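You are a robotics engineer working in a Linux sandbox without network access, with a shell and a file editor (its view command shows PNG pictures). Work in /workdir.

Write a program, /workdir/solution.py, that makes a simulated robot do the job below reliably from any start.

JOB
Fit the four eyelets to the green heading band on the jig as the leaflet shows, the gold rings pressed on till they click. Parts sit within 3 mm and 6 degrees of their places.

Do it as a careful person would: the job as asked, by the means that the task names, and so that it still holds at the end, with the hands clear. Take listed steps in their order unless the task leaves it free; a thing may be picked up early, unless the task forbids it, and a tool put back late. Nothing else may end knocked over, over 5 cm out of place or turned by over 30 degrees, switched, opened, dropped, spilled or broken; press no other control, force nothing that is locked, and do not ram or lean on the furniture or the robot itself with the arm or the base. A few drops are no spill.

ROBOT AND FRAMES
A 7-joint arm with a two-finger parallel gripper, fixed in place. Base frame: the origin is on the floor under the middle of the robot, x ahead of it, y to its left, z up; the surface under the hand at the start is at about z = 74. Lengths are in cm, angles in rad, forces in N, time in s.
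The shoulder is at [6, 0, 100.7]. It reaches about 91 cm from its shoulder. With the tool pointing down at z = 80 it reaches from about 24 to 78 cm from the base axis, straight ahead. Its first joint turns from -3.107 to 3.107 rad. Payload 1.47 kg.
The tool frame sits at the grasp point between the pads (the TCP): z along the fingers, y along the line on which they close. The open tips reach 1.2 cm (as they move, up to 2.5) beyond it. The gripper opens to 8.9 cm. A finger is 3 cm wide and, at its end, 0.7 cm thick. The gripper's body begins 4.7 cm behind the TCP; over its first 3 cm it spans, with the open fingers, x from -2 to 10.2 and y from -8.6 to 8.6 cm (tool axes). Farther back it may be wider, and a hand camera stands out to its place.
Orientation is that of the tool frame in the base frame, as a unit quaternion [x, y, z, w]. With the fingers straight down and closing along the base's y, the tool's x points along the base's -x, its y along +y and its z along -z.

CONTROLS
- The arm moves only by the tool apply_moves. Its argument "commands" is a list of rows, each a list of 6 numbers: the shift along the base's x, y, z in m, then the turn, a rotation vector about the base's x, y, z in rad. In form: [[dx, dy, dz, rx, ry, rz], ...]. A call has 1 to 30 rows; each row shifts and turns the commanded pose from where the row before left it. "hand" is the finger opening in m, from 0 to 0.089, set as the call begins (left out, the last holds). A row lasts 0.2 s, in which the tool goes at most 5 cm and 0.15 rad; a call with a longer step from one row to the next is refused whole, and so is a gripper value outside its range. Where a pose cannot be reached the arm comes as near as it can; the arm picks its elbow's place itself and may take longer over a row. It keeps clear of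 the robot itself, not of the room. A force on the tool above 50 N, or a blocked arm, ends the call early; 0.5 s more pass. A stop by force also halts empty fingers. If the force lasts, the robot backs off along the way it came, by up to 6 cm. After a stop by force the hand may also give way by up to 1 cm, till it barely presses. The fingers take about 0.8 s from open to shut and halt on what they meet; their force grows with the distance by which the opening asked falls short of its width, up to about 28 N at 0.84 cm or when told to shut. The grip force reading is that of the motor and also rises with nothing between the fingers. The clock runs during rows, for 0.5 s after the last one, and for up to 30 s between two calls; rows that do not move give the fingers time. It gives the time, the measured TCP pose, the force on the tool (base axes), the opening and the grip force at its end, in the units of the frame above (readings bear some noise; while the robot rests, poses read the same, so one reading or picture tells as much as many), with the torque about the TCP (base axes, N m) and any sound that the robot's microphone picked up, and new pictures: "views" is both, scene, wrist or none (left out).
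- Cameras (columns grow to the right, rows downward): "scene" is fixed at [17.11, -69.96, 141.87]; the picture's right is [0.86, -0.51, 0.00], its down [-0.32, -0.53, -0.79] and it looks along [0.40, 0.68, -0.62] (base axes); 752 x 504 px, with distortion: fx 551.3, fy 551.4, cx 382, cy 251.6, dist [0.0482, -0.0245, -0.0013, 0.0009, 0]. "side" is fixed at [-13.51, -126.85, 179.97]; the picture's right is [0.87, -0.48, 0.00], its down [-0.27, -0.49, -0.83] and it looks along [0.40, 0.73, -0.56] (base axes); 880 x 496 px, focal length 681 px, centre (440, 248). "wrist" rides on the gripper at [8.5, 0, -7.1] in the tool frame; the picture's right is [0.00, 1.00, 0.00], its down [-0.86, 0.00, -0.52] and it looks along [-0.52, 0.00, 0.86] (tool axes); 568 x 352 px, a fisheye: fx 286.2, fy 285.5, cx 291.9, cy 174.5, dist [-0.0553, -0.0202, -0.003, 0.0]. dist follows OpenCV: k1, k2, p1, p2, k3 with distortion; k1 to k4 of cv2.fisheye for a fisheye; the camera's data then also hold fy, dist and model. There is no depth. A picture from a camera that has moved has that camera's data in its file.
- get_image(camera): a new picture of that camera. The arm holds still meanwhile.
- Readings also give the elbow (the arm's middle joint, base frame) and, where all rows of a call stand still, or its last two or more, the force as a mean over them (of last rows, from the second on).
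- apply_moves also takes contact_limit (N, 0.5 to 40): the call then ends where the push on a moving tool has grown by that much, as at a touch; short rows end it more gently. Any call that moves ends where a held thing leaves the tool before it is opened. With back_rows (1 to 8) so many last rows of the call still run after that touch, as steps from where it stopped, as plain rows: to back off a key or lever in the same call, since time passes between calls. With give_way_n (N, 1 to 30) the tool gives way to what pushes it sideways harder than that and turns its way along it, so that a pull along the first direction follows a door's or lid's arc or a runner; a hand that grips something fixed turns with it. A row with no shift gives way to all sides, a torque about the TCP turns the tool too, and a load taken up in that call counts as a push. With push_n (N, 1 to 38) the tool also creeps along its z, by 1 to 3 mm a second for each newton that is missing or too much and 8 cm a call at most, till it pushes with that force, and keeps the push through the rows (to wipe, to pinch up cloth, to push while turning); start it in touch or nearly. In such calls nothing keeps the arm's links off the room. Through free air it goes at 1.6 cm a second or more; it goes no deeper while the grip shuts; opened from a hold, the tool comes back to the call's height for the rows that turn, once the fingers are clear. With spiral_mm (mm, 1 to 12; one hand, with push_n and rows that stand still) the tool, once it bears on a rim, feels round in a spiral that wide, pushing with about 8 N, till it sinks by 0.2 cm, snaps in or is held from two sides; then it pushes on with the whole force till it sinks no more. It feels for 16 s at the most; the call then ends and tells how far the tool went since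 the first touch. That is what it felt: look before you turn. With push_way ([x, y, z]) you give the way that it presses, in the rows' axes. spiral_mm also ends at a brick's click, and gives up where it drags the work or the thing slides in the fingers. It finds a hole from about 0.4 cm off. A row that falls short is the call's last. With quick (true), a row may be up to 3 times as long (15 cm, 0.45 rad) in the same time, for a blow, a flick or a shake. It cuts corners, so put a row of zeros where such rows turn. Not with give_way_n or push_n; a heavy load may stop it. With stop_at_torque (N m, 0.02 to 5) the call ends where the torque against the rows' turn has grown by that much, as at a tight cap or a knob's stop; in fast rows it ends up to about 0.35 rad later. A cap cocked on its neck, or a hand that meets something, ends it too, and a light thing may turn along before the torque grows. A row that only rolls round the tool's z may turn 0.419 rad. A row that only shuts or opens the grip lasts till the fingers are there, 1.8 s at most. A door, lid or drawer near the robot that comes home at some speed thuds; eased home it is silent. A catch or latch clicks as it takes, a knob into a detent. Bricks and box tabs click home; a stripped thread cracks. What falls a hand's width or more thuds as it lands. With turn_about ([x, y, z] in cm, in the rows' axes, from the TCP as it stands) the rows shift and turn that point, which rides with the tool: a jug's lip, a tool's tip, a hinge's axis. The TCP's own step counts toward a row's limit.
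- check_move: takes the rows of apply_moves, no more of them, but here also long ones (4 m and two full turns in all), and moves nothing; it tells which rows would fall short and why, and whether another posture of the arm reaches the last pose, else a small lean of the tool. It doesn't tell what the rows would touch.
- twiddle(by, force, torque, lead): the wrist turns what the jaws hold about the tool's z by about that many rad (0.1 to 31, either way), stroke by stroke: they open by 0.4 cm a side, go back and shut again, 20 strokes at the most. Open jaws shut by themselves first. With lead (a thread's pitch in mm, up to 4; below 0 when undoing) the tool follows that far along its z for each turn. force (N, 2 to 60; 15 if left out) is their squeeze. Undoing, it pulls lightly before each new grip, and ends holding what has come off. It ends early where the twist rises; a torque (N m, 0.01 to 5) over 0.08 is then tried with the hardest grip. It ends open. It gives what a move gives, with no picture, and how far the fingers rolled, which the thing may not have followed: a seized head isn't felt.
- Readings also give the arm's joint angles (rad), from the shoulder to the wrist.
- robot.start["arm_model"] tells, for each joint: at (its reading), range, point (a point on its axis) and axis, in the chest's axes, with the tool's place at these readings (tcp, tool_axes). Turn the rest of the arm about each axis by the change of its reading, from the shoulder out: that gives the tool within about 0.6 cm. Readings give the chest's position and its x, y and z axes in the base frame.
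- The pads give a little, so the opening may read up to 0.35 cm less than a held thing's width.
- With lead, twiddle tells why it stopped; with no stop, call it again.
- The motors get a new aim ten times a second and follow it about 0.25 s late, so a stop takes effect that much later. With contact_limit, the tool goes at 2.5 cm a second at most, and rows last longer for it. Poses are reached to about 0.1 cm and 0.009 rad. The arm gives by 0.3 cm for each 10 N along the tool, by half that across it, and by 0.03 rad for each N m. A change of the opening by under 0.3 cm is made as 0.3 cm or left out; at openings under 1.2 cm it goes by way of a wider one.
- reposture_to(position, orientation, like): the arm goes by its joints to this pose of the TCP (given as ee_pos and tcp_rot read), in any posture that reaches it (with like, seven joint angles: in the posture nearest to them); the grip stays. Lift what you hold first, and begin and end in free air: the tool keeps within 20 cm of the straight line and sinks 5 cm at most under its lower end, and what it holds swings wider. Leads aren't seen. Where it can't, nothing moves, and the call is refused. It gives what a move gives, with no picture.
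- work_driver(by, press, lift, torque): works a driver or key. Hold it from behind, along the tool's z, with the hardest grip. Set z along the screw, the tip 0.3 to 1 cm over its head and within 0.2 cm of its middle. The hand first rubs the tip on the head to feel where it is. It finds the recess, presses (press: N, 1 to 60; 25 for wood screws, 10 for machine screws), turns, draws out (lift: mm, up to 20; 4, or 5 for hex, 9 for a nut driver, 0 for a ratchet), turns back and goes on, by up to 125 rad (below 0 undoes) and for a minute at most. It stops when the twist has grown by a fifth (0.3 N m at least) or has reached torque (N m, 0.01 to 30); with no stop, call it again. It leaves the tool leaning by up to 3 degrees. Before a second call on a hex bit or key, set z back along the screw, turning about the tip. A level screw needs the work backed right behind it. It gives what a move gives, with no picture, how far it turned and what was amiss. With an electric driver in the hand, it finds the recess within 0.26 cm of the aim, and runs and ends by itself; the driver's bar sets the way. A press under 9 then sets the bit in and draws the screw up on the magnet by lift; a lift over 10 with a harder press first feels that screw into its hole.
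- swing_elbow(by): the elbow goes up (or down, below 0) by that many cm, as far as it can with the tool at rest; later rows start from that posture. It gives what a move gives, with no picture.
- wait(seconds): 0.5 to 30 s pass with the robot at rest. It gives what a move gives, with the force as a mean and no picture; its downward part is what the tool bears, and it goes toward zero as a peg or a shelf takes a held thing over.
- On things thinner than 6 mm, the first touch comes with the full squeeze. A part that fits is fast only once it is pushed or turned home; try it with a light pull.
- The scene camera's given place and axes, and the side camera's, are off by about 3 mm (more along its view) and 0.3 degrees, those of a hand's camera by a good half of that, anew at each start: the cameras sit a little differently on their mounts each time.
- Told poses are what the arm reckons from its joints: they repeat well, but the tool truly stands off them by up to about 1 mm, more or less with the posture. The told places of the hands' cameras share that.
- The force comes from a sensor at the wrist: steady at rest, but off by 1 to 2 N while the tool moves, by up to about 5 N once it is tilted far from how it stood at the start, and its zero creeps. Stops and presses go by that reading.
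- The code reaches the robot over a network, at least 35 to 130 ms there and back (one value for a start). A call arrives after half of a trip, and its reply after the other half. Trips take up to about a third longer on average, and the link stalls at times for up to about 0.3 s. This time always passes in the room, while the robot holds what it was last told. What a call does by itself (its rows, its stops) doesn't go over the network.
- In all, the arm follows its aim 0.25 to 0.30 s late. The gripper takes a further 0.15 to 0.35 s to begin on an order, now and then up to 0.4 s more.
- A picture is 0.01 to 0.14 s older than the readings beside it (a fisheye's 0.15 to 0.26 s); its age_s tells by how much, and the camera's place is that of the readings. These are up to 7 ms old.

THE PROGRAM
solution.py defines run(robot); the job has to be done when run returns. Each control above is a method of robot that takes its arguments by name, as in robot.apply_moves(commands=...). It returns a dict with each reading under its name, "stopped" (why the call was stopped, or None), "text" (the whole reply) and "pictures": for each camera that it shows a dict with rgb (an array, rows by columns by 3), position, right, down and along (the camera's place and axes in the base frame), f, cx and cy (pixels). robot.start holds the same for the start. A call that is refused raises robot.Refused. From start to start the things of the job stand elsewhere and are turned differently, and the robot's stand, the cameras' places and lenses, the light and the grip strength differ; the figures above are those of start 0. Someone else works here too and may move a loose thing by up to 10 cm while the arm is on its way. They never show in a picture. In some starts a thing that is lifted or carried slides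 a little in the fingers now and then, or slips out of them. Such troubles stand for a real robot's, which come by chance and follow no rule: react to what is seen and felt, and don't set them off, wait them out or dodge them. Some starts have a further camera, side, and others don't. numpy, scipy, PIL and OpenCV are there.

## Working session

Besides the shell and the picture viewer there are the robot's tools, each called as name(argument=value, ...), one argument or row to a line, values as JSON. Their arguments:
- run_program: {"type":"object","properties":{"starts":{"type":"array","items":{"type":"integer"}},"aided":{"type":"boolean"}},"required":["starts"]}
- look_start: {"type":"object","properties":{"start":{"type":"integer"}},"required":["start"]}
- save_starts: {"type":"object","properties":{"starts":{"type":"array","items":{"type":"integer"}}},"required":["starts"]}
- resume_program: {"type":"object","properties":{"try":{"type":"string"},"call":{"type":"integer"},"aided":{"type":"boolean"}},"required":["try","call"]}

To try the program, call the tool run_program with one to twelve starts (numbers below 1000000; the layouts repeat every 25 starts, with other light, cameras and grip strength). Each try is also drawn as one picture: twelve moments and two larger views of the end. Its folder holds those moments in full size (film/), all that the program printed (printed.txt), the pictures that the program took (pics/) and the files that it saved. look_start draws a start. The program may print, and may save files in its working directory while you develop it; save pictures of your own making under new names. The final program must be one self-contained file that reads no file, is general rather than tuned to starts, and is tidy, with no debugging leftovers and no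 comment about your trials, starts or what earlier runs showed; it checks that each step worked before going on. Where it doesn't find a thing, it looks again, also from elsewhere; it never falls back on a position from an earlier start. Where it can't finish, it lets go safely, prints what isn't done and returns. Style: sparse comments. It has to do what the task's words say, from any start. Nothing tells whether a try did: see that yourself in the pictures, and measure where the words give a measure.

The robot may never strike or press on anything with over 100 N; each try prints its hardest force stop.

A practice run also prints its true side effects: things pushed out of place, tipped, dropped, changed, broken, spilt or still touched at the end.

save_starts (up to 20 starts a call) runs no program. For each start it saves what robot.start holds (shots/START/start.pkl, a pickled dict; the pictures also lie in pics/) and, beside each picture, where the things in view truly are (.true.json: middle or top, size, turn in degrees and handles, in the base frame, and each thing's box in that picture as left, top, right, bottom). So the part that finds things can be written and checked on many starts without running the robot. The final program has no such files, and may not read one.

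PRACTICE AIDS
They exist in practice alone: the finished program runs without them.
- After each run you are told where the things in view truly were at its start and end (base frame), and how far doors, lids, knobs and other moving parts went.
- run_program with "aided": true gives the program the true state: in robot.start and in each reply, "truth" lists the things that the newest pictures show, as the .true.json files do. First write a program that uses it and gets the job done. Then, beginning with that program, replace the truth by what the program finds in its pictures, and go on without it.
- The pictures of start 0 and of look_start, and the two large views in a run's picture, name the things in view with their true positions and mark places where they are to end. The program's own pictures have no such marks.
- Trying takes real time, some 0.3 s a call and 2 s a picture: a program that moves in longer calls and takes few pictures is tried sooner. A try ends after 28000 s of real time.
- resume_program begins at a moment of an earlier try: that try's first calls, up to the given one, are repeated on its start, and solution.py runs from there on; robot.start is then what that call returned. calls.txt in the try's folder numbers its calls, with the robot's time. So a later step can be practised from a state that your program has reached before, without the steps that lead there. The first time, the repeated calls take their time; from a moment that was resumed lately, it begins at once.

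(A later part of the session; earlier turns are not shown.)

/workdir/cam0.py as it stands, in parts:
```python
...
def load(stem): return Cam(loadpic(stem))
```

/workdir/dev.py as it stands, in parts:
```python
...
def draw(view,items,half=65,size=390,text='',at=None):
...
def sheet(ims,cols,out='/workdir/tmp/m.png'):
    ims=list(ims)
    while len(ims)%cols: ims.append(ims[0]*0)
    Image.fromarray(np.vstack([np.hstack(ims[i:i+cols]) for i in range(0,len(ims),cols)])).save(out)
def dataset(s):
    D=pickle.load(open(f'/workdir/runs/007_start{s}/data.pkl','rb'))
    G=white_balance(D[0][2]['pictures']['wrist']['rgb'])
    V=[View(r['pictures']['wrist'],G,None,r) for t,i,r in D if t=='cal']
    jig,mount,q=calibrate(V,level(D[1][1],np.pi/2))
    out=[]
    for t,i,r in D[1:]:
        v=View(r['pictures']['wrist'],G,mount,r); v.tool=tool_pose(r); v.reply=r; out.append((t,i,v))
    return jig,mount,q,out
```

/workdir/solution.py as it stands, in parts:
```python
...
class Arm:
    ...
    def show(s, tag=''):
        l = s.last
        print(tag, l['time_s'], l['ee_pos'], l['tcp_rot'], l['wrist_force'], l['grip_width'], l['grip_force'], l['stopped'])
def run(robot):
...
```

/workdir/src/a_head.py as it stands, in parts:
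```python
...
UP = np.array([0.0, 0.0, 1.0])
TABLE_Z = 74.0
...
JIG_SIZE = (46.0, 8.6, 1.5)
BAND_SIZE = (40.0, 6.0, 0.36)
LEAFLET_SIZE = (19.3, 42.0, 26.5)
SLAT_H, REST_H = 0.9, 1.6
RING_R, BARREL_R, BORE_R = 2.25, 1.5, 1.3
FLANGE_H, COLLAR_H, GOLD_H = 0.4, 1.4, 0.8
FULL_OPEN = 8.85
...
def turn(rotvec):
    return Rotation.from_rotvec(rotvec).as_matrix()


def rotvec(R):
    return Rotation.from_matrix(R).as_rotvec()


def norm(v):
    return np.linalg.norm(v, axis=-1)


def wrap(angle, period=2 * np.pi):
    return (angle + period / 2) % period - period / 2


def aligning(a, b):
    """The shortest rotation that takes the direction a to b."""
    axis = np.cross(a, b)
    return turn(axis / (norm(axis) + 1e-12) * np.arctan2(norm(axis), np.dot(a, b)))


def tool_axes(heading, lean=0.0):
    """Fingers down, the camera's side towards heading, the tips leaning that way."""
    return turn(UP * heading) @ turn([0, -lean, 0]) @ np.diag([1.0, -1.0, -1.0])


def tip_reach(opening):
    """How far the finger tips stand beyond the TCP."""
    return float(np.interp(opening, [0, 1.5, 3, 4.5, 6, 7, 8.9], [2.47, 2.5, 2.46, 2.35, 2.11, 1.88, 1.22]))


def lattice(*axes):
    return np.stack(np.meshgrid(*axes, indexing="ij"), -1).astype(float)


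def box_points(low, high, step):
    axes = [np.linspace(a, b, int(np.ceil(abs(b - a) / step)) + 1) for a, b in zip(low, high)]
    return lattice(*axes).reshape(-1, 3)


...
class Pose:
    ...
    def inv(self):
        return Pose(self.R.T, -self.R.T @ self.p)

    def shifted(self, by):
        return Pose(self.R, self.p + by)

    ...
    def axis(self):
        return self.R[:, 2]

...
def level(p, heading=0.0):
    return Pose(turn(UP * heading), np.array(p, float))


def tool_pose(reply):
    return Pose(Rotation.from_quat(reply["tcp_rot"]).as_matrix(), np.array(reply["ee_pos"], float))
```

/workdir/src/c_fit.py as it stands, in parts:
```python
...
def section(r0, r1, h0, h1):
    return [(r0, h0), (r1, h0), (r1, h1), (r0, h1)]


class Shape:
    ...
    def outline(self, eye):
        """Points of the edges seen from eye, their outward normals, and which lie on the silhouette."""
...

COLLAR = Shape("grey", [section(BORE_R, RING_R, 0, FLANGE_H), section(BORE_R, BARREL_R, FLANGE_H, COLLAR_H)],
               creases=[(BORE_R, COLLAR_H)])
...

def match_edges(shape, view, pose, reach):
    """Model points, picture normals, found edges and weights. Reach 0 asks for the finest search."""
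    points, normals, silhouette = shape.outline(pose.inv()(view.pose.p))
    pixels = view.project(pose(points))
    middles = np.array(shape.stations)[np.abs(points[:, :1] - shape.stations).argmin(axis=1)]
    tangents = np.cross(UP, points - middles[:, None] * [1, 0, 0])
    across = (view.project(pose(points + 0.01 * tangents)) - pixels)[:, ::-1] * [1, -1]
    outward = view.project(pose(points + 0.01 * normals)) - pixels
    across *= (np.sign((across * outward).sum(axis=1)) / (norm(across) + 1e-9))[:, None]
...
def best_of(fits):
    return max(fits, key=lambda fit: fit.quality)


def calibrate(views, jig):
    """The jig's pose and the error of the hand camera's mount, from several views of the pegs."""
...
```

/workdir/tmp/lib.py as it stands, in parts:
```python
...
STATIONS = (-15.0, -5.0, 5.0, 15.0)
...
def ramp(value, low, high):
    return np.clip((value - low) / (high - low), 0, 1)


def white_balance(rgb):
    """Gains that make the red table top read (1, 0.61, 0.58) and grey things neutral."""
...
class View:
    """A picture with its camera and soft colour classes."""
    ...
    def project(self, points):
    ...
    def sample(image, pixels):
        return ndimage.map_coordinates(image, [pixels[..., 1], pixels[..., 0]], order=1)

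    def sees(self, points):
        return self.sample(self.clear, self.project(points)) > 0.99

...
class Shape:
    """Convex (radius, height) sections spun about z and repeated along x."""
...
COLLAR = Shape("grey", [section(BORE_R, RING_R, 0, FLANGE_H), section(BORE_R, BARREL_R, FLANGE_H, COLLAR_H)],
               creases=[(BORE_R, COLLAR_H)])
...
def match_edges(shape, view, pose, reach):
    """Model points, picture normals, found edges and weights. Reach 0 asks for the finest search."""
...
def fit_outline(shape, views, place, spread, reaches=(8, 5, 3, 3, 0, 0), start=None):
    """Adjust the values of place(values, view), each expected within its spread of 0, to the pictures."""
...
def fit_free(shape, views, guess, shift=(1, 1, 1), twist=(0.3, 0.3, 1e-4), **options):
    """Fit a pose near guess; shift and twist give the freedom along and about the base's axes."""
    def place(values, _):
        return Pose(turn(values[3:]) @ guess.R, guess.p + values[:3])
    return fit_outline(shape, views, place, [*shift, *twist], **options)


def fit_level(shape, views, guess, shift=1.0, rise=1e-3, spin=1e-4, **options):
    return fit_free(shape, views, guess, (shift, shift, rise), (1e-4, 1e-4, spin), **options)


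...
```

resume_program(
  try="004_start0",
  call=93,
)

```text
start 0: the program ran to its end; ended at 220 s after 60 calls; force stops 0; side effects: ey front0 is still touched; picture: runs/008_start0/film.png
truly, at the start (base frame, cm): collar ring middle [72.4, 28.0, 74.7], turned -176.0 degrees; collar ring middle [40.9, 36.4, 74.7], turned 6.0 degrees; collar ring middle [58.6, 46.5, 74.7], turned 36.0 degrees; collar ring middle [74.4, 40.4, 74.7], turned 58.0 degrees; heading band middle [68.2, 0.0, 75.8], turned -90.0 degrees; face ring middle [55.2, -32.7, 75.3], turned -80.0 degrees; face ring middle [55.2, -39.5, 75.3], turned -90.0 degrees; face ring middle [63.9, -30.4, 75.3], turned -94.0 degrees; face ring middle [64.2, -39.8, 75.3], turned -90.0 degrees
truly, at the end (base frame, cm): collar ring middle [55.3, -15.0, 76.2], turned -108.0 degrees; collar ring middle [55.2, -5.0, 76.2], turned 7.0 degrees; collar ring middle [55.2, 5.0, 76.2], turned 84.0 degrees; collar ring middle [55.3, 15.0, 76.2], turned 109.0 degrees; heading band middle [55.2, 0.0, 76.1], turned -90.0 degrees; face ring middle [55.3, 15.0, 76.8], turned -75.0 degrees; face ring middle [55.2, -39.5, 75.3], turned -90.0 degrees; face ring middle [63.9, -30.4, 75.3], turned -94.0 degrees; face ring middle [64.2, -39.8, 75.3], turned -90.0 degrees; eyelet leaflet middle [92.8, -10.2, 87.3], turned -88.0 degrees
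(0, 0) [55.21, 15.0, 79.96] [55.18, 14.98, 78.84] [-0.1, -0.4, 0.5] [0.06, -0.03, 0.0] 4.4
(0.1, 0) [55.28, 15.09, 79.95] [55.3, 14.99, 78.84] [-0.3, 0.0, 0.5] [0.07, -0.01, 0.0] 4.4
(0.2, 0) [55.45, 15.03, 79.87] [55.42, 14.97, 79.19] [0.1, -0.6, 0.3] [0.11, 0.03, 0.0] 4.4
(0.3, 0) [55.52, 14.99, 79.88] [55.53, 14.99, 79.35] [-0.3, -0.4, 0.6] [0.05, -0.04, 0.0] 4.4
(-0.1, 0) [55.06, 14.99, 79.88] [55.16, 14.97, 78.84] [-0.2, -0.4, 0.4] [0.06, -0.03, 0.0] 4.4
(-0.2, 0) [55.03, 14.98, 79.86] [55.09, 14.96, 78.9] [2.2, 1.3, 0.3] [0.08, -0.06, 0.02] 4.4
(-0.3, 0) [54.9, 15.06, 79.85] [54.94, 15.01, 79.34] [-0.1, -0.1, 0.7] [0.01, -0.03, 0.0] 4.4
(-0.4, 0) [54.81, 15.05, 79.92] [54.79, 15.1, 79.35] [-0.1, -0.1, 0.8] [0.02, 0.02, 0.0] 4.4
(0, 0.1) [55.19, 15.09, 79.83] [55.21, 15.12, 78.84] [-0.3, -0.5, 0.8] [0.08, -0.05, 0.0] 4.4
(0, 0.2) [55.12, 15.22, 80.0] [55.26, 15.2, 79.07] [-0.3, -0.6, 0.3] [0.04, -0.02, 0.01] 4.4
(0, 0.3) [55.17, 15.34, 79.88] [55.21, 15.29, 79.12] [-0.2, -0.3, 0.3] [0.04, -0.02, 0.0] 4.4
(0, -0.1) [55.1, 14.91, 79.86] [55.25, 14.96, 78.84] [-0.1, 0.0, 0.9] [0.03, 0.0, 0.0] 4.4
(0, -0.2) [55.22, 14.82, 79.88] [55.22, 14.9, 79.02] [-0.2, 1.7, 0.0] [0.03, 0.0, 0.01] 4.4
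(0, -0.3) [55.28, 14.7, 79.95] [55.13, 14.81, 79.13] [0.7, 0.6, 0.9] [0.1, 0.01, 0.01] 4.4
off [55.61, 15.26, 79.35] [0.0, -0.5, 0.3] [0.08, 0.0, 0.01] 4.4
spiral [55.28, 15.11, 78.76] [-0.5, -0.2, 2.2] [0.02, -0.02, 0.01] 4.37
219.9 
stopped in row 3: it sank and bears again, or is held from two sides; the commanded pose is now the measured one
```

```bash
cd /workdir; sed -i 's/RING_R, BARREL_R, BORE_R = 2.25, 1.5, 1.3/RING_R, BARREL_R, BORE_R = 2.25, 1.5, 1.24/' src/a_head.py; cat > tmp/a.py <<'EOF'
import sys; sys.path.insert(0,'/workdir')
from dev import *
DS={s:dataset(s) for s in (3,36,33,64,9,7)}
def inhand(sh,v,grip,spread,reaches):
    def place(x,_): return v.tool@Pose(turn([0,x[3],0])@grip.R,grip.p+x[:3])
    return fit_outline(sh,[v],place,spread,reaches)
def ev(sh,pre,reaches,show=False):
    E=[];E2=[];Q=[];ims=[]
    for s,(jig,m,q,D) in DS.items():
        for t,i,v in D:
            if t==pre+'grip': g=v.tool.inv()@fit_level(sh,[v],level(i),reaches=reaches).pose
            if t in(pre+'held',) and v.reply['grip_width']>1:
                f=inhand(sh,v,g,[.5,.1,.5,.3],reaches); E.append(f.values); Q.append(f.quality)
                ims.append(draw(v,[(sh,f.pose)],60,300,f'{s} {f.values.round(2)} {f.quality:.2f}'))
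                f=inhand(sh,v,g,[.5,.1,.001,.3],reaches); E2.append(f.values)
    E=np.array(E);E2=np.array(E2); print(pre,reaches,'mean',E.mean(0),'sd',E.std(0),'| z fixed',E2.mean(0),E2.std(0),'q',np.min(Q).round(2),np.mean(Q).round(2))
    tag='gold' if pre=='gold' else 'collar'; E=[];E1=[]
    for s,(jig,m,q,D) in DS.items():
        L=[(i,v) for t,i,v in D if t==tag]
        for k in range(0,len(L),3):
            i=L[k][0]; V=[v for _,v in L[k:k+3]]; g=level(np.array(i['centre'])-[0,0,sh.height/2])
            f=fit_free(sh,V[:2],g,reaches=reaches)
            if i['tilt']: print('  tilt',i['tilt'],np.degrees(f.pose.tilt).round(1),f.pose([0,0,.7])-i['centre'],f.quality); ims.append(draw(V[1],[(sh,f.pose)],60,300))
            else: E.append([*(f.pose.p-g.p),*f.pose.axis[:2],f.quality]); f=fit_free(sh,V[1:2],g,reaches=reaches); E1.append([*(f.pose.p-g.p),*f.pose.axis[:2],f.quality])
    print('   free2',np.mean(E,0),np.std(E,0),'\n   free1',np.mean(E1,0),np.std(E1,0))
    return ims
a=ev(COLLAR,'col',(8,5,3,3,0,0))
def gold(ri,ro,fi,fo):
    t=np.linspace(0,np.pi/2,5)
    return Shape('gold',[[(ri,0),(ro,0)]+[(ro-fo+fo*np.cos(x),.8-fo+fo*np.sin(x)) for x in t]+[(ri+fi-fi*np.sin(x),.8-fi+fi*np.cos(x)) for x in t]])
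for p in ((1.55,2.25,.1,.3),(1.6,2.25,.1,.3),(1.55,2.25,.25,.35),(1.58,2.25,.2,.4)):
    print(p)
    ev(gold(*p),'gold',(8,5,3,3,0,0)); b=ev(gold(*p),'gold',(8,5,3,2,2))
sheet(a[:6]+a[-6:]+b[:12],6)
EOF
python3 tmp/a.py
```

```text
col (8, 5, 3, 3, 0, 0) mean [-0.273 -0.009  0.231 -0.038] sd [0.147 0.028 0.134 0.023] | z fixed [-0.054 -0.007  0.    -0.023] [0.067 0.028 0.    0.025] q 0.45 0.69
  tilt 23 23.2 [ 0.063 -0.115 -0.125] 0.7938361201040994
  tilt 15 14.8 [ 0.076 -0.074 -0.055] 0.8122836325778862
  tilt 20 20.8 [ 0.067  0.034 -0.146] 0.7949963916421315
  tilt 25 1.3 [-0.221  0.088 -0.478] 0.5276055641352764
  tilt 15 15.6 [-0.084  0.066 -0.029] 0.7348618807257069
  tilt 24 24.9 [ 0.082 -0.045 -0.105] 0.8187711615081861
   free2 [ 0.019 -0.04  -0.08   0.001 -0.     0.79 ] [0.06  0.06  0.04  0.004 0.004 0.059] 
   free1 [-0.08  -0.092 -0.223  0.016  0.006  0.81 ] [0.084 0.088 0.083 0.004 0.006 0.069]
(1.55, 2.25, 0.1, 0.3)
gold (8, 5, 3, 3, 0, 0) mean [-0.106 -0.009  0.086 -0.052] sd [0.065 0.02  0.116 0.02 ] | z fixed [-0.039 -0.01   0.    -0.043] [0.046 0.017 0.    0.025] q 0.34 0.6
   free2 [-0.001  0.099 -0.198  0.018 -0.072  0.687] [0.068 0.094 0.075 0.013 0.012 0.04 ] 
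   free1 [ 0.002  0.127 -0.228  0.008 -0.075  0.811] [0.066 0.073 0.042 0.009 0.009 0.042]
gold (8, 5, 3, 2, 2) mean [-0.226 -0.016  0.248 -0.07 ] sd [0.104 0.032 0.149 0.03 ] | z fixed [-0.026 -0.019  0.    -0.06 ] [0.087 0.03  0.    0.05 ] q 0.46 0.71
   free2 [ 0.007 -0.025 -0.067  0.005 -0.028  0.859] [0.064 0.077 0.044 0.023 0.006 0.028] 
   free1 [-0.     0.106 -0.243  0.006 -0.058  0.86 ] [0.07  0.099 0.077 0.023 0.014 0.03 ]
(1.6, 2.25, 0.1, 0.3)
gold (8, 5, 3, 3, 0, 0) mean [-0.094 -0.012  0.108 -0.027] sd [0.043 0.021 0.063 0.016] | z fixed [-0.008 -0.013  0.    -0.012] [0.031 0.019 0.    0.012] q 0.45 0.7
   free2 [ 0.001  0.043 -0.13   0.005 -0.036  0.735] [0.067 0.108 0.104 0.03  0.019 0.053] 
   free1 [ 0.019  0.165 -0.309  0.02  -0.062  0.786] [0.068 0.072 0.074 0.013 0.018 0.051]
gold (8, 5, 3, 2, 2) mean [-0.218 -0.014  0.231 -0.036] sd [0.104 0.022 0.147 0.027] | z fixed [-0.046 -0.015  0.    -0.025] [0.077 0.021 0.    0.053] q 0.61 0.82
   free2 [ 0.013 -0.02  -0.082 -0.006 -0.003  0.833] [0.063 0.076 0.039 0.016 0.006 0.026] 
   free1 [ 0.002  0.047 -0.166  0.    -0.018  0.833] [0.071 0.094 0.077 0.015 0.01  0.037]
(1.55, 2.25, 0.25, 0.35)
gold (8, 5, 3, 3, 0, 0) mean [-0.027 -0.006  0.014 -0.025] sd [0.038 0.017 0.07  0.019] | z fixed [-0.02  -0.006  0.    -0.026] [0.035 0.017 0.    0.02 ] q 0.45 0.68
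   free2 [ 0.006  0.079 -0.151  0.01  -0.061  0.707] [0.068 0.097 0.087 0.018 0.015 0.039] 
   free1 [ 0.003  0.094 -0.165  0.016 -0.059  0.813] [0.064 0.08  0.047 0.009 0.008 0.04 ]
gold (8, 5, 3, 2, 2) mean [-0.14  -0.035  0.148 -0.035] sd [0.109 0.028 0.164 0.03 ] | z fixed [-0.034 -0.034  0.    -0.031] [0.069 0.03  0.    0.044] q 0.56 0.78
   free2 [ 0.009 -0.028 -0.03   0.003 -0.013  0.85 ] [0.063 0.076 0.043 0.018 0.007 0.027] 
   free1 [ 0.001  0.048 -0.129  0.002 -0.03   0.848] [0.07  0.1   0.082 0.019 0.013 0.035]
(1.58, 2.25, 0.2, 0.4)
gold (8, 5, 3, 3, 0, 0) mean [-0.021 -0.004  0.018 -0.022] sd [0.038 0.017 0.048 0.014] | z fixed [-0.007 -0.005  0.    -0.018] [0.03  0.017 0.    0.01 ] q 0.48 0.74
   free2 [ 0.019  0.056 -0.131 -0.014 -0.051  0.723] [0.067 0.099 0.09  0.027 0.017 0.04 ] 
   free1 [ 0.019  0.106 -0.194  0.019 -0.06   0.797] [0.067 0.085 0.085 0.016 0.018 0.049]
gold (8, 5, 3, 2, 2) mean [-0.134 -0.029  0.136 -0.032] sd [0.103 0.023 0.145 0.026] | z fixed [-0.036 -0.03   0.    -0.027] [0.067 0.022 0.    0.045] q 0.56 0.83
   free2 [ 0.01  -0.027 -0.026 -0.003 -0.01   0.843] [0.063 0.076 0.041 0.015 0.007 0.027] 
   free1 [ 0.003 -0.009 -0.045  0.001 -0.015  0.836] [0.07  0.087 0.072 0.014 0.009 0.035]
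```

View /workdir/tmp/m.png

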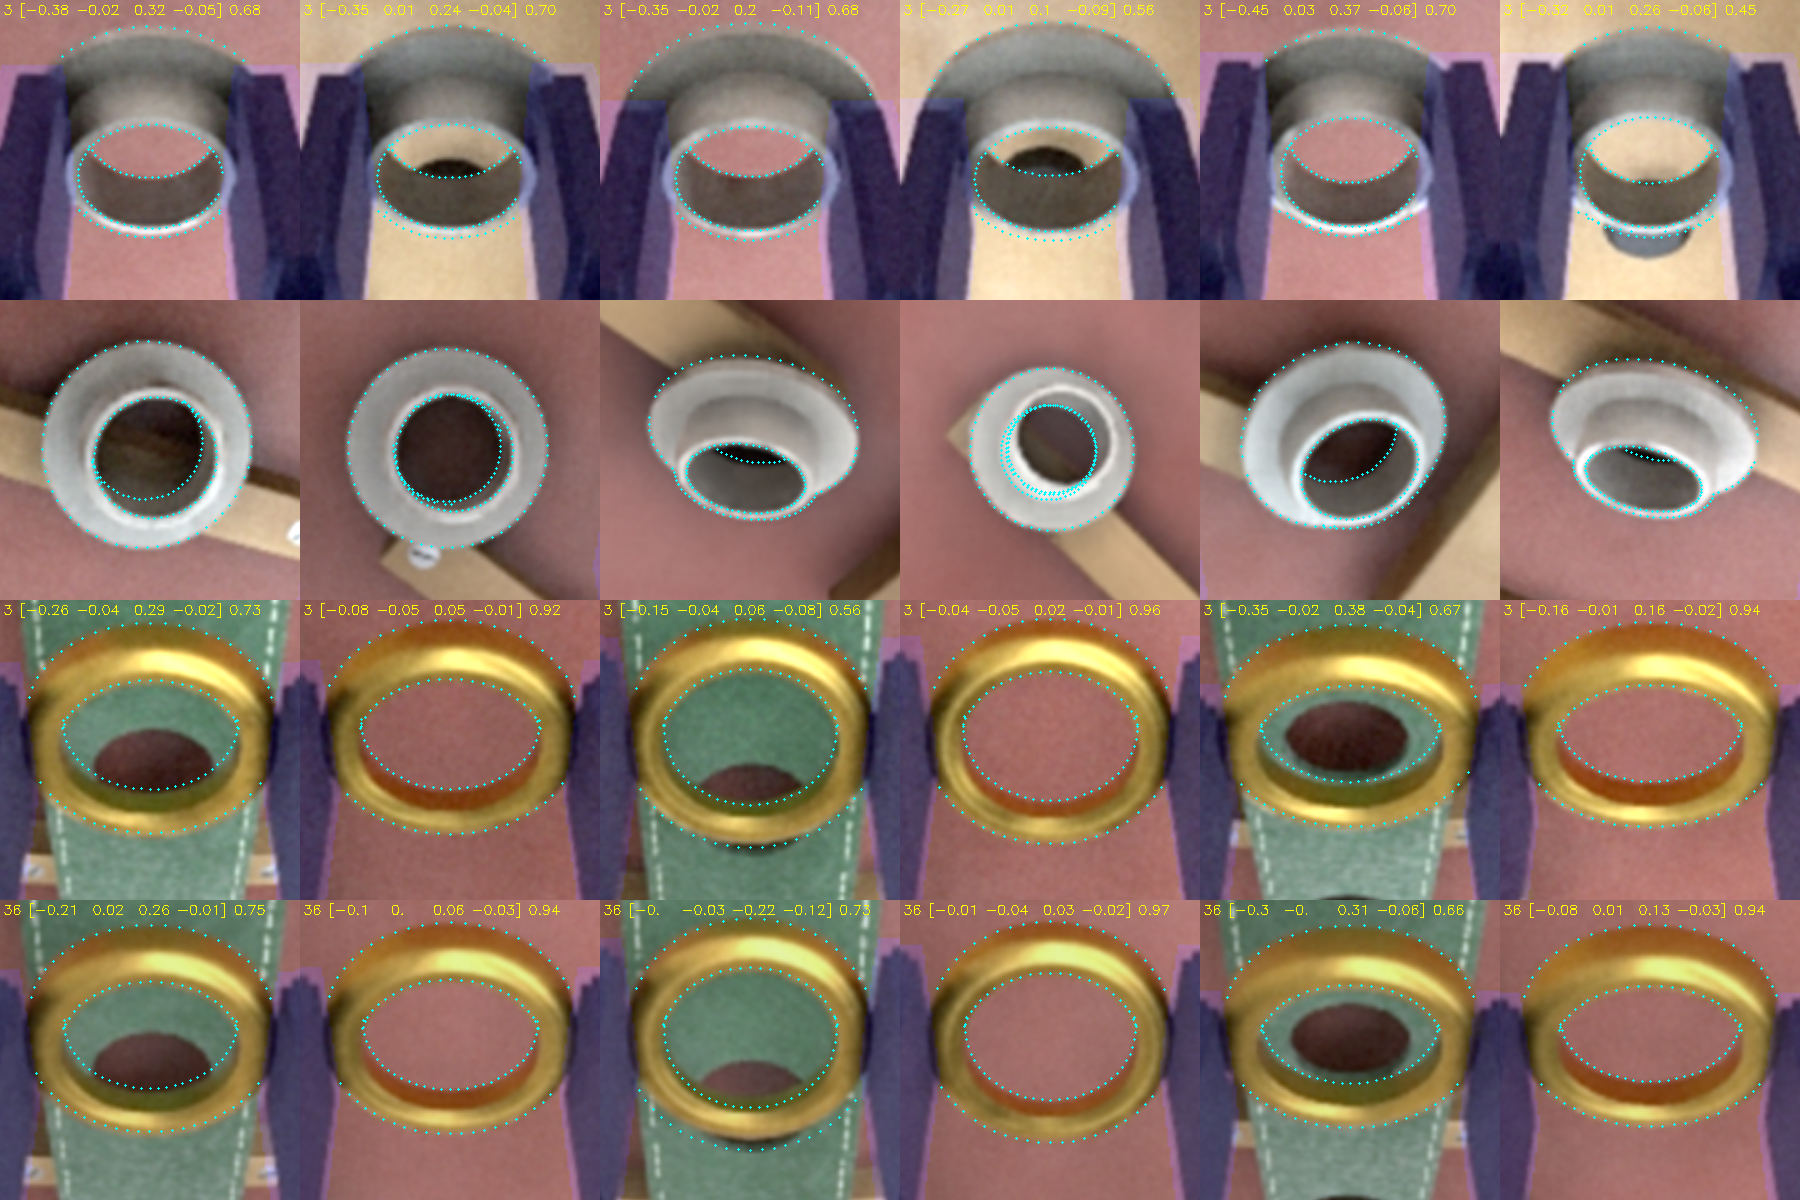

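```bash
cd /workdir; cat > tmp/a.py <<'EOF'
import sys; sys.path.insert(0,'/workdir')
from dev import *
from scipy.optimize import minimize
def cost(sh,V,pose):
    c=n=0
    for v in V:
        P=pose(v); p,ac,ed,w=match_edges(sh,v,P,0); d=((ed-v.project(P(p)))*ac).sum(1)
        c+=(w*np.exp(-(d/0.5)**2/2)).sum(); n+=len(w)
    return -c/max(n,1)
S=(3,36,33,64,9,7)
DS={s:dataset(s) for s in S}
def peg(x): return Shape('dark',[[(0,0),(x[0],0),(x[0],x[1]),(x[2],1.05),(0,1.05)]],sides=('outer',),stations=STATIONS)
def f(x):
    sh=peg(x); c=0
    for s in S[:3]:
        V=[v for t,i,v in DS[s][3] if t=='cal']; ft=fit_free(sh,V,DS[s][0],twist=(1e-4,1e-4,.01),reaches=(0,0)); c+=cost(sh,V,lambda v:ft.pose)
    return c
x0=np.array([1.2,.7,.85]); r=minimize(f,x0,method='Nelder-Mead',options=dict(maxfev=60,initial_simplex=np.vstack([x0,x0+np.diag([.02,.1,.1])]))); print(r.x,r.fun)
lib.JIG=peg(r.x)
DS={s:dataset(s) for s in S}
def col(x):
    return Shape('grey',[[(x[0]+x[5],0),(x[4],0),(x[4],x[3]),(x[0],x[3]),(x[0],abs(x[5])+1e-3)],[(x[0],x[3]),(1.5,x[3]),(1.5,x[2]-.2),(x[1],x[2]),(x[0],x[2])]],creases=[(x[0],x[2])])
def gold(x):
    ri,ro,fi,fo,H,rb=x
    t=np.linspace(0,np.pi/2,4)
    return Shape('gold',[[(ri+abs(rb),0),(ro,0)]+[(ro-fo+fo*np.cos(x),H-fo+fo*np.sin(x)) for x in t]+[(ri+fi-fi*np.sin(x),H-fi+fi*np.cos(x)) for x in t]+[(ri,abs(rb)+1e-3)]])
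for mk,x0,pre,tag,h in ((col,[1.24,1.4,1.38,.38,2.25,.02],'col','collar',.7),(gold,[1.58,2.25,.2,.35,.8,.03],'gold','gold',.4)):
    x0=np.array(x0); G=[]
    for s in S:
        D=DS[s][3]; L=[(i,v) for t,i,v in D if t==tag]
        for k in range(0,6,3):
            V=[v for _,v in L[k:k+3]]; ft=fit_free(mk(x0),V,level(np.array(L[k][0]['centre'])-[0,0,h]))
            if ft.quality>.6: G.append((V,ft.pose if L[k][0]['tilt'] else level(ft.pose.p),(1,1,1),(.3,.3,1e-4) if L[k][0]['tilt'] else (1e-4,)*3))
        for t,i,v in D:
            if t==pre+'grip': g=v.tool.inv()@fit_level(mk(x0),[v],level(i)).pose
            if t==pre+'held' and v.reply['grip_width']>1 and s in (3,36,64): G.append(([v],v.tool@g,(.1,.1,.005),(.002,.002,1e-4)))
    def f(x):
        sh=mk(x); c=0
        for V,g,sf,tw in G:
            ft=fit_free(sh,V,g,sf,tw,reaches=(0,0)); c+=cost(sh,V,lambda v:ft.pose)
        return c/len(G)
    r=minimize(f,x0,method='Nelder-Mead',options=dict(maxfev=200,initial_simplex=np.vstack([x0,x0+np.eye(len(x0))*.04]))); print(r.x,f(x0),r.fun)
    print([fit_free(mk(r.x),V,g,sf,tw,reaches=(0,0)).pose.p[2].round(2).item() for V,g,sf,tw in G if len(V)>1])
EOF
time python3 tmp/a.py
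```

```text
bash:  1853 Killed                     python3 tmp/a.py

real	4m51.198s
user	0m19.445s
sys	2m2.280s
```

```bash
cd /workdir; free -m; cat /sys/fs/cgroup/memory.max 2>/dev/null; sed -i 's/^lib.JIG=peg(r.x)/lib.JIG=peg(r.x); del DS/' tmp/a.py; time OPENBLAS_NUM_THREADS=1 timeout 550 python3 -u tmp/a.py
```

```text
               total        used        free      shared  buff/cache   available
Mem:            3984         226        3861          13          41        3758
Swap:              0           0           0
[1.189 0.723 0.866] -2.7593769399960237
[1.24  1.466 1.337 0.368 2.246 0.065] -0.510987145594271 -0.617250353271406
[74.05, 74.02, 74.61, 74.06, 74.74, 74.02, 74.03, 74.05, 74.06, 74.02, 73.99]
[1.546 2.236 0.195 0.285 0.802 0.155] -0.3493456664305266 -0.42970782116686235
[74.67, 74.64, 74.89, 74.7, 74.75, 74.73, 74.72, 74.76, 74.74, 74.79, 74.7, 74.73]
real	2m21.443s
user	2m16.869s
sys	0m4.275s
```

```bash
cd /workdir; python3 - <<'EOF'
import re
s=open('src/c_fit.py').read()
a=s.index('COLLAR = Shape'); b=s.index('def match_edges')
s=s[:a]+'''COLLAR = Shape("grey", [[(1.3, 0), (RING_R, 0), (RING_R, FLANGE_H), (BORE_R, FLANGE_H), (BORE_R, 0.06)],
                        [(BORE_R, FLANGE_H), (BARREL_R, FLANGE_H), (BARREL_R, 1.15), (1.45, COLLAR_H),
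                         (BORE_R, COLLAR_H)]], creases=[(BORE_R, COLLAR_H)])
GOLD = Shape("gold", [[(1.68, 0), (RING_R, 0), (RING_R, 0.46), (2.2, 0.63), (2.08, 0.755), (1.91, GOLD_H),
                       (1.75, GOLD_H), (1.65, 0.77), (1.58, 0.7), (1.55, 0.6), (1.55, 0.13)]])
RIM = Shape("white", [section(BORE_R, BARREL_R, COLLAR_H - 0.02, COLLAR_H)], sides=("inner",))
PEG_SECTION = [(0, 0), (1.19, 0), (1.19, 0.72), (0.87, PEG_H), (0, PEG_H)]
PEG = Shape("dark", [PEG_SECTION], sides=("outer",))
JIG = Shape("dark", [PEG_SECTION], sides=("outer",), stations=STATIONS)
BAND = Shape("green", [section(1.64, 2.6, 0, BAND_SIZE[2])], sides=("inner",), stations=STATIONS)


'''+s[b:]
open('src/c_fit.py','w').write(s)
s=open('src/a_head.py').read()
s=s.replace("FLANGE_H, COLLAR_H, GOLD_H = 0.4, 1.4, 0.8","FLANGE_H, COLLAR_H, GOLD_H, PEG_H = 0.39, 1.36, 0.8, 1.05")
open('src/a_head.py','w').write(s)
EOF
cat > tmp/a.py <<'EOF'
import sys; sys.path.insert(0,'/workdir')
from dev import *
DS={s:dataset(s) for s in (3,36,33,64,9,7)}
def inhand(sh,v,grip,spread,reaches):
    def place(x,_): return v.tool@Pose(turn([0,x[3],0])@grip.R,grip.p+x[:3])
    return fit_outline(sh,[v],place,spread,reaches)
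def ev(sh,pre,reaches,show=False):
    E=[];E2=[];Q=[];ims=[]
    for s,(jig,m,q,D) in DS.items():
        for t,i,v in D:
            if t==pre+'grip': g=v.tool.inv()@fit_level(sh,[v],level(i),reaches=reaches).pose
            if t in(pre+'held',) and v.reply['grip_width']>1:
                f=inhand(sh,v,g,[.5,.1,.5,.3],reaches); E.append(f.values); Q.append(f.quality)
                f=inhand(sh,v,g,[.5,.1,.001,.3],reaches); E2.append(f.values)
                if show: print(s,g.p,E[-1],E2[-1],round(Q[-1],2))
    E=np.array(E);E2=np.array(E2); print(pre,reaches,'mean',E.mean(0),'sd',E.std(0),'| z fixed',E2.mean(0),E2.std(0),'q',np.min(Q).round(2),np.mean(Q).round(2))
    tag='gold' if pre=='gold' else 'collar'; E=[];E1=[]
    for s,(jig,m,q,D) in DS.items():
        L=[(i,v) for t,i,v in D if t==tag]
        for k in range(0,len(L),3):
            i=L[k][0]; V=[v for _,v in L[k:k+3]]; g=level(np.array(i['centre'])-[0,0,round(sh.height/2,1)])
            f=fit_free(sh,V[:2],g,reaches=reaches)
            if not i['tilt']: E.append([*(f.pose.p-g.p),*f.pose.axis[:2],f.quality]); f=fit_free(sh,V[1:2],g,reaches=reaches); E1.append([*(f.pose.p-g.p),*f.pose.axis[:2],f.quality])
    print('   free2',np.mean(E,0),np.std(E,0),'\n   free1',np.mean(E1,0),np.std(E1,0))
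ev(COLLAR,'col',(8,5,3,3,0,0),True); ev(GOLD,'gold',(8,5,3,3,0,0)); ev(GOLD,'gold',(8,5,3,2,2))
for s,(jig,m,q,D) in DS.items():
    V=[v for t,i,v in D if t=='band']
    for W in (V[:2],V[2:3]):
        f=fit_free(BAND,W,jig.shifted([13,0,.1]),twist=(.2,.2,.2)); print(s,f.values,f.quality)
EOF
python3 tmp/a.py
```

```text
3 [-0.071  0.055  2.9  ] [-0.099 -0.02   0.083 -0.016] [-0.009 -0.02   0.    -0.009] 0.64
3 [-0.071  0.055  2.9  ] [-0.153  0.01   0.075 -0.019] [-0.073  0.013  0.    -0.009] 0.7
3 [0.74  0.061 3.073] [-0.081 -0.012 -0.046 -0.082] [-0.124 -0.014 -0.    -0.085] 0.71
3 [0.74  0.061 3.073] [-0.098  0.018 -0.069 -0.079] [-0.159  0.02  -0.    -0.084] 0.55
3 [-0.641  0.048  3.081] [-0.084  0.026  0.078 -0.017] [ 0.002  0.026  0.    -0.01 ] 0.68
3 [-0.641  0.048  3.081] [-0.119  0.018  0.103 -0.025] [ 0.001  0.017  0.    -0.014] 0.46
36 [-0.119  0.083  2.95 ] [-0.08  -0.007  0.089 -0.012] [ 0.013 -0.005  0.    -0.005] 0.68
36 [-0.119  0.083  2.95 ] [-0.134 -0.053  0.063 -0.011] [-0.068 -0.054  0.    -0.005] 0.7
36 [-1.02   0.087  3.204] [-0.024 -0.026 -0.022 -0.003] [-0.045 -0.026 -0.    -0.005] 0.93
36 [-1.02   0.087  3.204] [-0.017 -0.024 -0.02  -0.003] [-0.037 -0.024 -0.    -0.004] 0.74
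36 [0.621 0.09  3.133] [-0.163 -0.003  0.142 -0.011] [-0.035 -0.012  0.    -0.   ] 0.77
36 [0.621 0.09  3.133] [-0.174 -0.026  0.135 -0.012] [-0.049 -0.025  0.    -0.004] 0.72
36 [-0.868  0.04   3.088] [-0.102  0.023  0.09  -0.011] [-0.002  0.022  0.    -0.002] 0.79
36 [-0.868  0.04   3.088] [-0.108  0.039  0.066 -0.012] [-0.036  0.038  0.    -0.005] 0.79
64 [-0.059  0.077  2.98 ] [-0.101  0.011  0.094 -0.017] [-0.007  0.011  0.    -0.009] 0.69
64 [-0.059  0.077  2.98 ] [-0.09  -0.071  0.066 -0.008] [-0.024 -0.07   0.    -0.004] 0.59
64 [-0.972  0.074  3.265] [ 0.001  0.016  0.009 -0.004] [ 0.01   0.016  0.    -0.004] 0.76
64 [-0.972  0.074  3.265] [-0.024 -0.067 -0.019 -0.005] [-0.044 -0.065 -0.    -0.008] 0.65
9 [-0.034 -0.032  2.92 ] [-0.069  0.016  0.08  -0.012] [ 0.014  0.017  0.    -0.003] 0.67
9 [-0.034 -0.032  2.92 ] [-0.048 -0.035  0.1   -0.009] [ 0.054 -0.036  0.     0.002] 0.63
9 [-1.09  -0.025  3.292] [ 0.003 -0.025  0.029 -0.001] [ 0.031 -0.025  0.     0.002] 0.74
9 [-1.09  -0.025  3.292] [ 0.052 -0.039  0.018 -0.007] [ 0.069 -0.04   0.    -0.006] 0.66
9 [ 0.786 -0.056  3.065] [-0.138 -0.011  0.156 -0.011] [ 0.002 -0.017  0.    -0.001] 0.71
9 [ 0.786 -0.056  3.065] [-0.07  -0.004  0.139 -0.007] [ 0.056 -0.01   0.     0.004] 0.71
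7 [0.118 0.086 2.93 ] [-0.159 -0.001  0.135 -0.013] [-0.02   0.003  0.    -0.001] 0.72
7 [0.118 0.086 2.93 ] [-0.249  0.013  0.118 -0.014] [-0.132  0.016  0.    -0.003] 0.54
7 [-0.941  0.041  3.354] [ 0.005  0.016 -0.01  -0.003] [-0.003  0.015 -0.    -0.003] 0.81
col (8, 5, 3, 3, 0, 0) mean [-0.086 -0.008  0.062 -0.016] sd [0.065 0.028 0.061 0.019] | z fixed [-0.023 -0.009  0.    -0.01 ] [0.054 0.028 0.    0.021] q 0.46 0.69
   free2 [ 0.016 -0.037  0.008 -0.005 -0.005  0.812] [0.064 0.057 0.043 0.003 0.004 0.051] 
   free1 [-0.059 -0.076 -0.103  0.005  0.     0.832] [0.075 0.074 0.054 0.003 0.002 0.064]
gold (8, 5, 3, 3, 0, 0) mean [-0.016 -0.008  0.022 -0.007] sd [0.034 0.016 0.047 0.007] | z fixed [ 0.003 -0.008  0.    -0.003] [0.03  0.016 0.    0.006] q 0.51 0.78
   free2 [ 0.031  0.062 -0.14  -0.025 -0.015  0.726] [0.065 0.091 0.075 0.018 0.016 0.045] 
   free1 [ 0.016  0.059 -0.11  -0.    -0.018  0.84 ] [0.065 0.094 0.079 0.018 0.009 0.055]
gold (8, 5, 3, 2, 2) mean [-0.141 -0.025  0.141 -0.029] sd [0.123 0.023 0.157 0.034] | z fixed [-0.026 -0.025  0.    -0.019] [0.069 0.024 0.    0.047] q 0.61 0.83
   free2 [ 0.01  -0.029 -0.008 -0.004 -0.003  0.864] [0.063 0.077 0.04  0.012 0.006 0.029] 
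   free1 [ 0.005  0.016 -0.068  0.002 -0.011  0.862] [0.069 0.089 0.065 0.015 0.01  0.044]
3 [-0.016  0.009  0.099 -0.004  0.064  0.001] 0.9318453660007369
3 [ 0.004 -0.035 -0.042 -0.002  0.022 -0.002] 0.9430505583790197
36 [-0.013 -0.007  0.12  -0.002  0.071  0.001] 0.961961011170698
36 [-0.01  -0.019  0.012 -0.002  0.014 -0.001] 0.9520893290403294
33 [-0.009 -0.007  0.137 -0.001  0.062 -0.   ] 0.9346907993871298
33 [ 0.015 -0.026 -0.053 -0.001 -0.005  0.001] 0.9562613654738809
64 [-0.04  -0.01   0.115 -0.001  0.053  0.   ] 0.9081012217664202
64 [ 0.013 -0.049 -0.03   0.     0.011 -0.001] 0.947076449066509
9 [-0.018  0.01   0.142 -0.002  0.062  0.001] 0.9231521490545137
9 [-0.003 -0.034 -0.033 -0.     0.021 -0.001] 0.959736287742533
7 [-0.011 -0.015  0.152 -0.001  0.058  0.001] 0.9141908725660707
7 [-0.033 -0.055 -0.038  0.001  0.014 -0.001] 0.9581169502276498
```

```bash
cd /workdir; cat > src/d_search.py <<'EOF'
# ---------------------------------------------------------------- searching the table

CELL = 0.4
GRID = lattice(np.arange(15, 112, CELL), np.arange(-90, 90, CELL))


def at_height(xy, z):
    return np.concatenate([xy[..., :2], np.full(xy.shape[:-1] + (1,), z)], -1)


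def plan_view(views, colour, z):
    """A colour's map on the level z, as the mean over the views that show each place."""
    points = at_height(GRID, z)
    seen = sum(view.sees(points).astype(int) for view in views)
    return (sum(view.share(colour, points) for view in views) / np.maximum(seen, 1)).astype(np.float32)


def mean_over(image, mask):
    return cv2.filter2D(image, -1, (mask / mask.sum()).astype(np.float32), borderType=cv2.BORDER_CONSTANT)


def find_pattern(score_map, headings, z):
    """The level pose at which score_map(x, y), given a stencil in the thing's own axes, peaks."""
    stencil = lattice(*[np.arange(-66, 67) * CELL] * 2)
    best, pose = -np.inf, None
    for heading in headings:
        score = score_map(*np.moveaxis(stencil @ turn(UP * heading)[:2, :2], -1, 0))
        if score.max() > best:
            best, pose = score.max(), level([*GRID.reshape(-1, 2)[score.argmax()], z], heading)
    return pose, best


def station_distance(x, y):
    return np.min([np.hypot(x - station, y) for station in STATIONS], axis=0)


def find_jig(views):
    z = TABLE_Z + JIG_SIZE[2]
    pegs, wood = (plan_view(views, colour, z + 0.5) for colour in ("peg", "wood"))

    def score_map(x, y):
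        off = station_distance(x, y)
        return mean_over(pegs, off < 1.1) * mean_over(wood, (off > 2) & (abs(x) < 22) & (abs(y) < 3.5))

    pose, score = find_pattern(score_map, np.radians(np.arange(0, 180, 2)), z)
    return pose if score > 0.25 else None


def find_band(views, z):
    green = plan_view(views, "green", z)

    def score_map(x, y):
        off = station_distance(x, y)
        cloth = (off > 1.8) & (abs(x) < 19.8) & (abs(y) < 2.8)
        around = (abs(x) < 22) & (abs(y) < 5) & ((abs(x) > 20.4) | (abs(y) > 3.4))
        return mean_over(green, cloth) - mean_over(green, around) - 0.5 * mean_over(green, off < 1.4)

    pose, score = find_pattern(score_map, np.radians(np.arange(0, 180, 2)), z)
    return pose if score > 0.45 else None


def find_leaflet(views, z):
    """The middle of the leaflet's foot, with x pointing into it."""
    white = plan_view(views, "white", z)

    def score_map(x, y):
        beyond = abs(y) - LEAFLET_SIZE[1] / 2
        behind, before = abs(x - 1.3) < 1, abs(x + 1.3) < 1
        return (mean_over(white, behind & (beyond < 0)) - mean_over(white, before & (beyond < 0))
                - 0.7 * mean_over(white, behind & (abs(beyond - 2.5) < 2)))

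    pose, score = find_pattern(score_map, np.radians(np.arange(-50, 51, 2)), z)
    return pose if score > 0.5 else None


def find_table(views, z):
    """The outline of the table top, as a convex polygon."""
    red = np.max([plan_view([view], "table", z) for view in views], axis=0) > 0.8
    labels, count = ndimage.label(ndimage.binary_opening(red, iterations=3))
    if not count:
        return None
    top = GRID[labels == 1 + np.bincount(labels.ravel())[1:].argmax()]
    return cv2.convexHull(top.astype(np.float32))[:, 0].astype(float)


def find_rings(view, colour, z):
    """Places that look like a ring of that colour, the clearest first."""
    radius = norm(lattice(*[np.arange(-11, 12) * CELL] * 2))
    image = plan_view([view], colour, z)
    score = mean_over(image, abs(radius - 1.8) < 0.45) - mean_over(image, abs(radius - 3.6) < 0.5)
    peaks = (score == ndimage.maximum_filter(score, 13)) & (score > 0.3)
    return at_height(GRID[peaks], z)[np.argsort(-score[peaks])]


class Room:
    """What the hand has to keep clear of."""

    def __init__(self):
        self.table_z, self.outline, self.leaflet, self.jig = TABLE_Z, None, None, None

    def inside_table(self, points):
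        if self.outline is None:
            return np.full(points.shape[:-1], 100.0)
        edges = np.roll(self.outline, -1, 0) - self.outline
        inward = edges[:, ::-1] * [-1, 1] / norm(edges)[:, None]
        return (points[..., :2] @ inward.T - (inward * self.outline).sum(axis=1)).min(axis=-1)

    def off_leaflet(self, points):
        if self.leaflet is None:
            return np.full(points.shape[:-1], 100.0)
        x, y, z = np.moveaxis(self.leaflet.inv()(points), -1, 0)
        depth, width, height = LEAFLET_SIZE
        face = (z * depth - x * height) / np.hypot(depth, height)
        return np.max([face, abs(y) - width / 2, z - height, x - depth], axis=0)

    def clearance(self, points):
        """The least distance to the leaflet and to the walls, which may stand just past the table."""
        return min(self.off_leaflet(points).min(), self.inside_table(points).min() + 2)

    def heights(self, points, views, covers):
        """The height of what lies under each point; covers blank out the part to be gripped."""
        total, count = np.zeros(points.shape[:-1]), np.zeros(points.shape[:-1])
        for view, cover in zip(views, covers):
            layers = []
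            for colour, height in (("green", REST_H + 0.6), ("gold", 1.7), ("white", 1.4), ("wood", SLAT_H)):
                pixels = view.project(at_height(points, self.table_z + height))
                shown = view.sample(view.clear * cover, pixels)
                layers.append(height * shown * ramp(view.sample(view.maps[colour], pixels), 0.3, 0.7))
            total, count = total + np.max(layers, axis=0), count + shown
        heights = self.table_z + total / np.maximum(count, 1)
        x, y, _ = np.moveaxis(self.jig.inv()(points), -1, 0)
        board = (abs(x) < JIG_SIZE[0] / 2) & (abs(y) < JIG_SIZE[1] / 2)
        return np.maximum(heights, board * (self.jig.p[2] + PEG_H * (station_distance(x, y) < BORE_R)))


EOF
cat > src/e_arm.py <<'EOF'
# ---------------------------------------------------------------- the arm

class Mishap(Exception):
    """A step went wrong and may be tried again."""


class Unfinished(Exception):
    """The job can't be finished."""


def mirrored(points):
    return np.vstack([points, points * [1, -1, 1]])


def finger_points(width, opening, margin=0.0):
    """The lower ends of the fingers, swept from the opening to the width."""
    tip = tip_reach(width)
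    return mirrored(np.vstack([
        box_points((-1.5 - margin, width / 2, tip), (1.5 + margin, opening / 2 + 0.7 + margin, tip), 0.45),
        box_points((-1.5, width / 2, tip - 3), (1.5, opening / 2 + 1.4, tip - 1.5), 1.5)]))


def body_points(opening):
    """The links, the camera and the wrist."""
    return np.vstack([box_points((-2, -opening / 2 - 4.2, -7.7), (2, opening / 2 + 4.2, -3), 4),
                      box_points((2, -2.5, -11), (11.5, 2.5, -4.7), 4),
                      box_points((-6, -6, -28), (6, 6, -9), 6)])


class Arm:
    STILL = [0.0] * 6

    def __init__(self, robot):
        self.robot, self.reply, self.sounds = robot, robot.start, ""
        self.aim = self.tool
        model = robot.start["arm_model"]
        joints = np.array(model["point"], float)
        self.shoulder = robot.start["chest position"] + joints[1] @ np.array(robot.start["chest axes"])
        self.span = norm(joints[3] - joints[1]) + norm(joints[5] - joints[3])
        hand = model["tcp"] - joints[5]
        self.hand_length = abs(hand @ model["axis"][6])
        self.wrist_offset = np.sqrt(max(hand @ hand - self.hand_length ** 2, 0))

    @property
    def tool(self):
        return tool_pose(self.reply)

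    @property
    def opening(self):
        return self.reply["grip_width"]

    def bearing(self, point):
        return np.arctan2(point[1] - self.shoulder[1], point[0] - self.shoulder[0])

    def spin(self, tool):
        """The tool's turn about its own axis, 0 with the camera facing away from the shoulder."""
        upright = Pose(aligning(tool.axis, -UP) @ tool.R, tool.p)
        return wrap(upright.heading - self.bearing(tool.p))

    def spare_reach(self, tool):
        way = tool([0, 0, -self.hand_length]) - self.shoulder
        along = way @ tool.axis
        return self.span - np.hypot(along, norm(way - along * tool.axis) - self.wrist_offset)

    def between(self, start, goal, step):
        """Poses from start to goal, turning the way that keeps the last joint in its range."""
        first = self.spin(start)
        if abs(first) > 2.5:
            first = wrap(first + self.reply["joint angles"][6]) - self.reply["joint angles"][6]
        headings = np.array([first + self.bearing(start.p), self.spin(goal) + self.bearing(goal.p)])
        angle = abs(headings[1] - headings[0]) + 1.5 * norm(goal.axis - start.axis)
        count = int(max(norm(goal.p - start.p) / step, angle / 0.13)) + 1
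        poses = []
        for t in np.arange(1, count + 1) / count:
            axes = aligning(-UP, (1 - t) * start.axis + t * goal.axis) @ tool_axes(headings @ [1 - t, t])
            poses.append(Pose(axes, (1 - t) * start.p + t * goal.p))
        return poses

    def send(self, rows, opening=None, **options):
        if opening is not None:
            options["hand"] = opening / 100
        self.reply = self.robot.apply_moves(commands=rows, **options)
        self.sounds += " " + str(self.reply.get("heard", ""))
        return self.reply["stopped"]

    def move(self, *goals, step=4.0, **options):
        """Go through the goals; gives the reason for an early stop, if there was one."""
        poses = [self.aim]
        for goal in goals:
            poses += self.between(poses[-1], goal, step) + [goal]
        rows = [[*map(float, (b.p - a.p) / 100), *map(float, rotvec(b.R @ a.R.T))] for a, b in zip(poses, poses[1:])]
        stopped = None
        while rows and not stopped:
            stopped, rows = self.send(rows[:30], **options), rows[30:]
        # Rows count from the commanded pose, which the readings give only roughly: average them.
        shift, twist = self.tool.p - poses[-1].p, rotvec(self.tool.R @ poses[-1].R.T)
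        share = 1.0 if stopped or norm(shift) > 0.3 or norm(twist) > 0.03 else 0.5
        self.aim = Pose(turn(share * twist) @ poses[-1].R, poses[-1].p + share * shift)
        return stopped

    def go(self, *goals, **options):
        stopped = self.move(*goals, **options)
        if not stopped and norm(self.tool.p - goals[-1].p) > 0.3:
            stopped = self.move(goals[-1])
        if stopped or norm(self.tool.p - goals[-1].p) > 0.6:
            raise Mishap(stopped or "a pose was out of reach")

    def settle(self, goal):
        for _ in range(3):
            self.go(goal, step=1.5)
            if norm((self.tool.p - goal.p)[:2]) < 0.06 and norm(rotvec(self.tool.R @ goal.R.T)) < 0.007:
                break

    def feel(self, goal, force=4.0, step=0.15):
        """Go towards the goal till something is touched."""
        return self.move(goal, step=step, contact_limit=force)

    def set_opening(self, opening):
        self.send([self.STILL] * 2, opening)

    def press(self, force, rows=6, **options):
        self.send([self.STILL] * rows, push_n=force, push_way=[0, 0, -1], **options)
        self.aim = self.tool

    def ease_off(self):
        for _ in range(3):
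            if self.reply["wrist_force"][2] < 4:
                break
            self.press(1, give_way_n=1.5)


EOF
cat > src/f_job.py <<'EOF'
# ---------------------------------------------------------------- the job

@dataclass(eq=False)
class Part:
    name: str
    shape: Shape
    colour: str      # by which it is spotted from afar
    width: float     # where it is gripped
    squeeze: float   # the opening asked for to grip it
    depth: float     # the height of the finger tips over its underside
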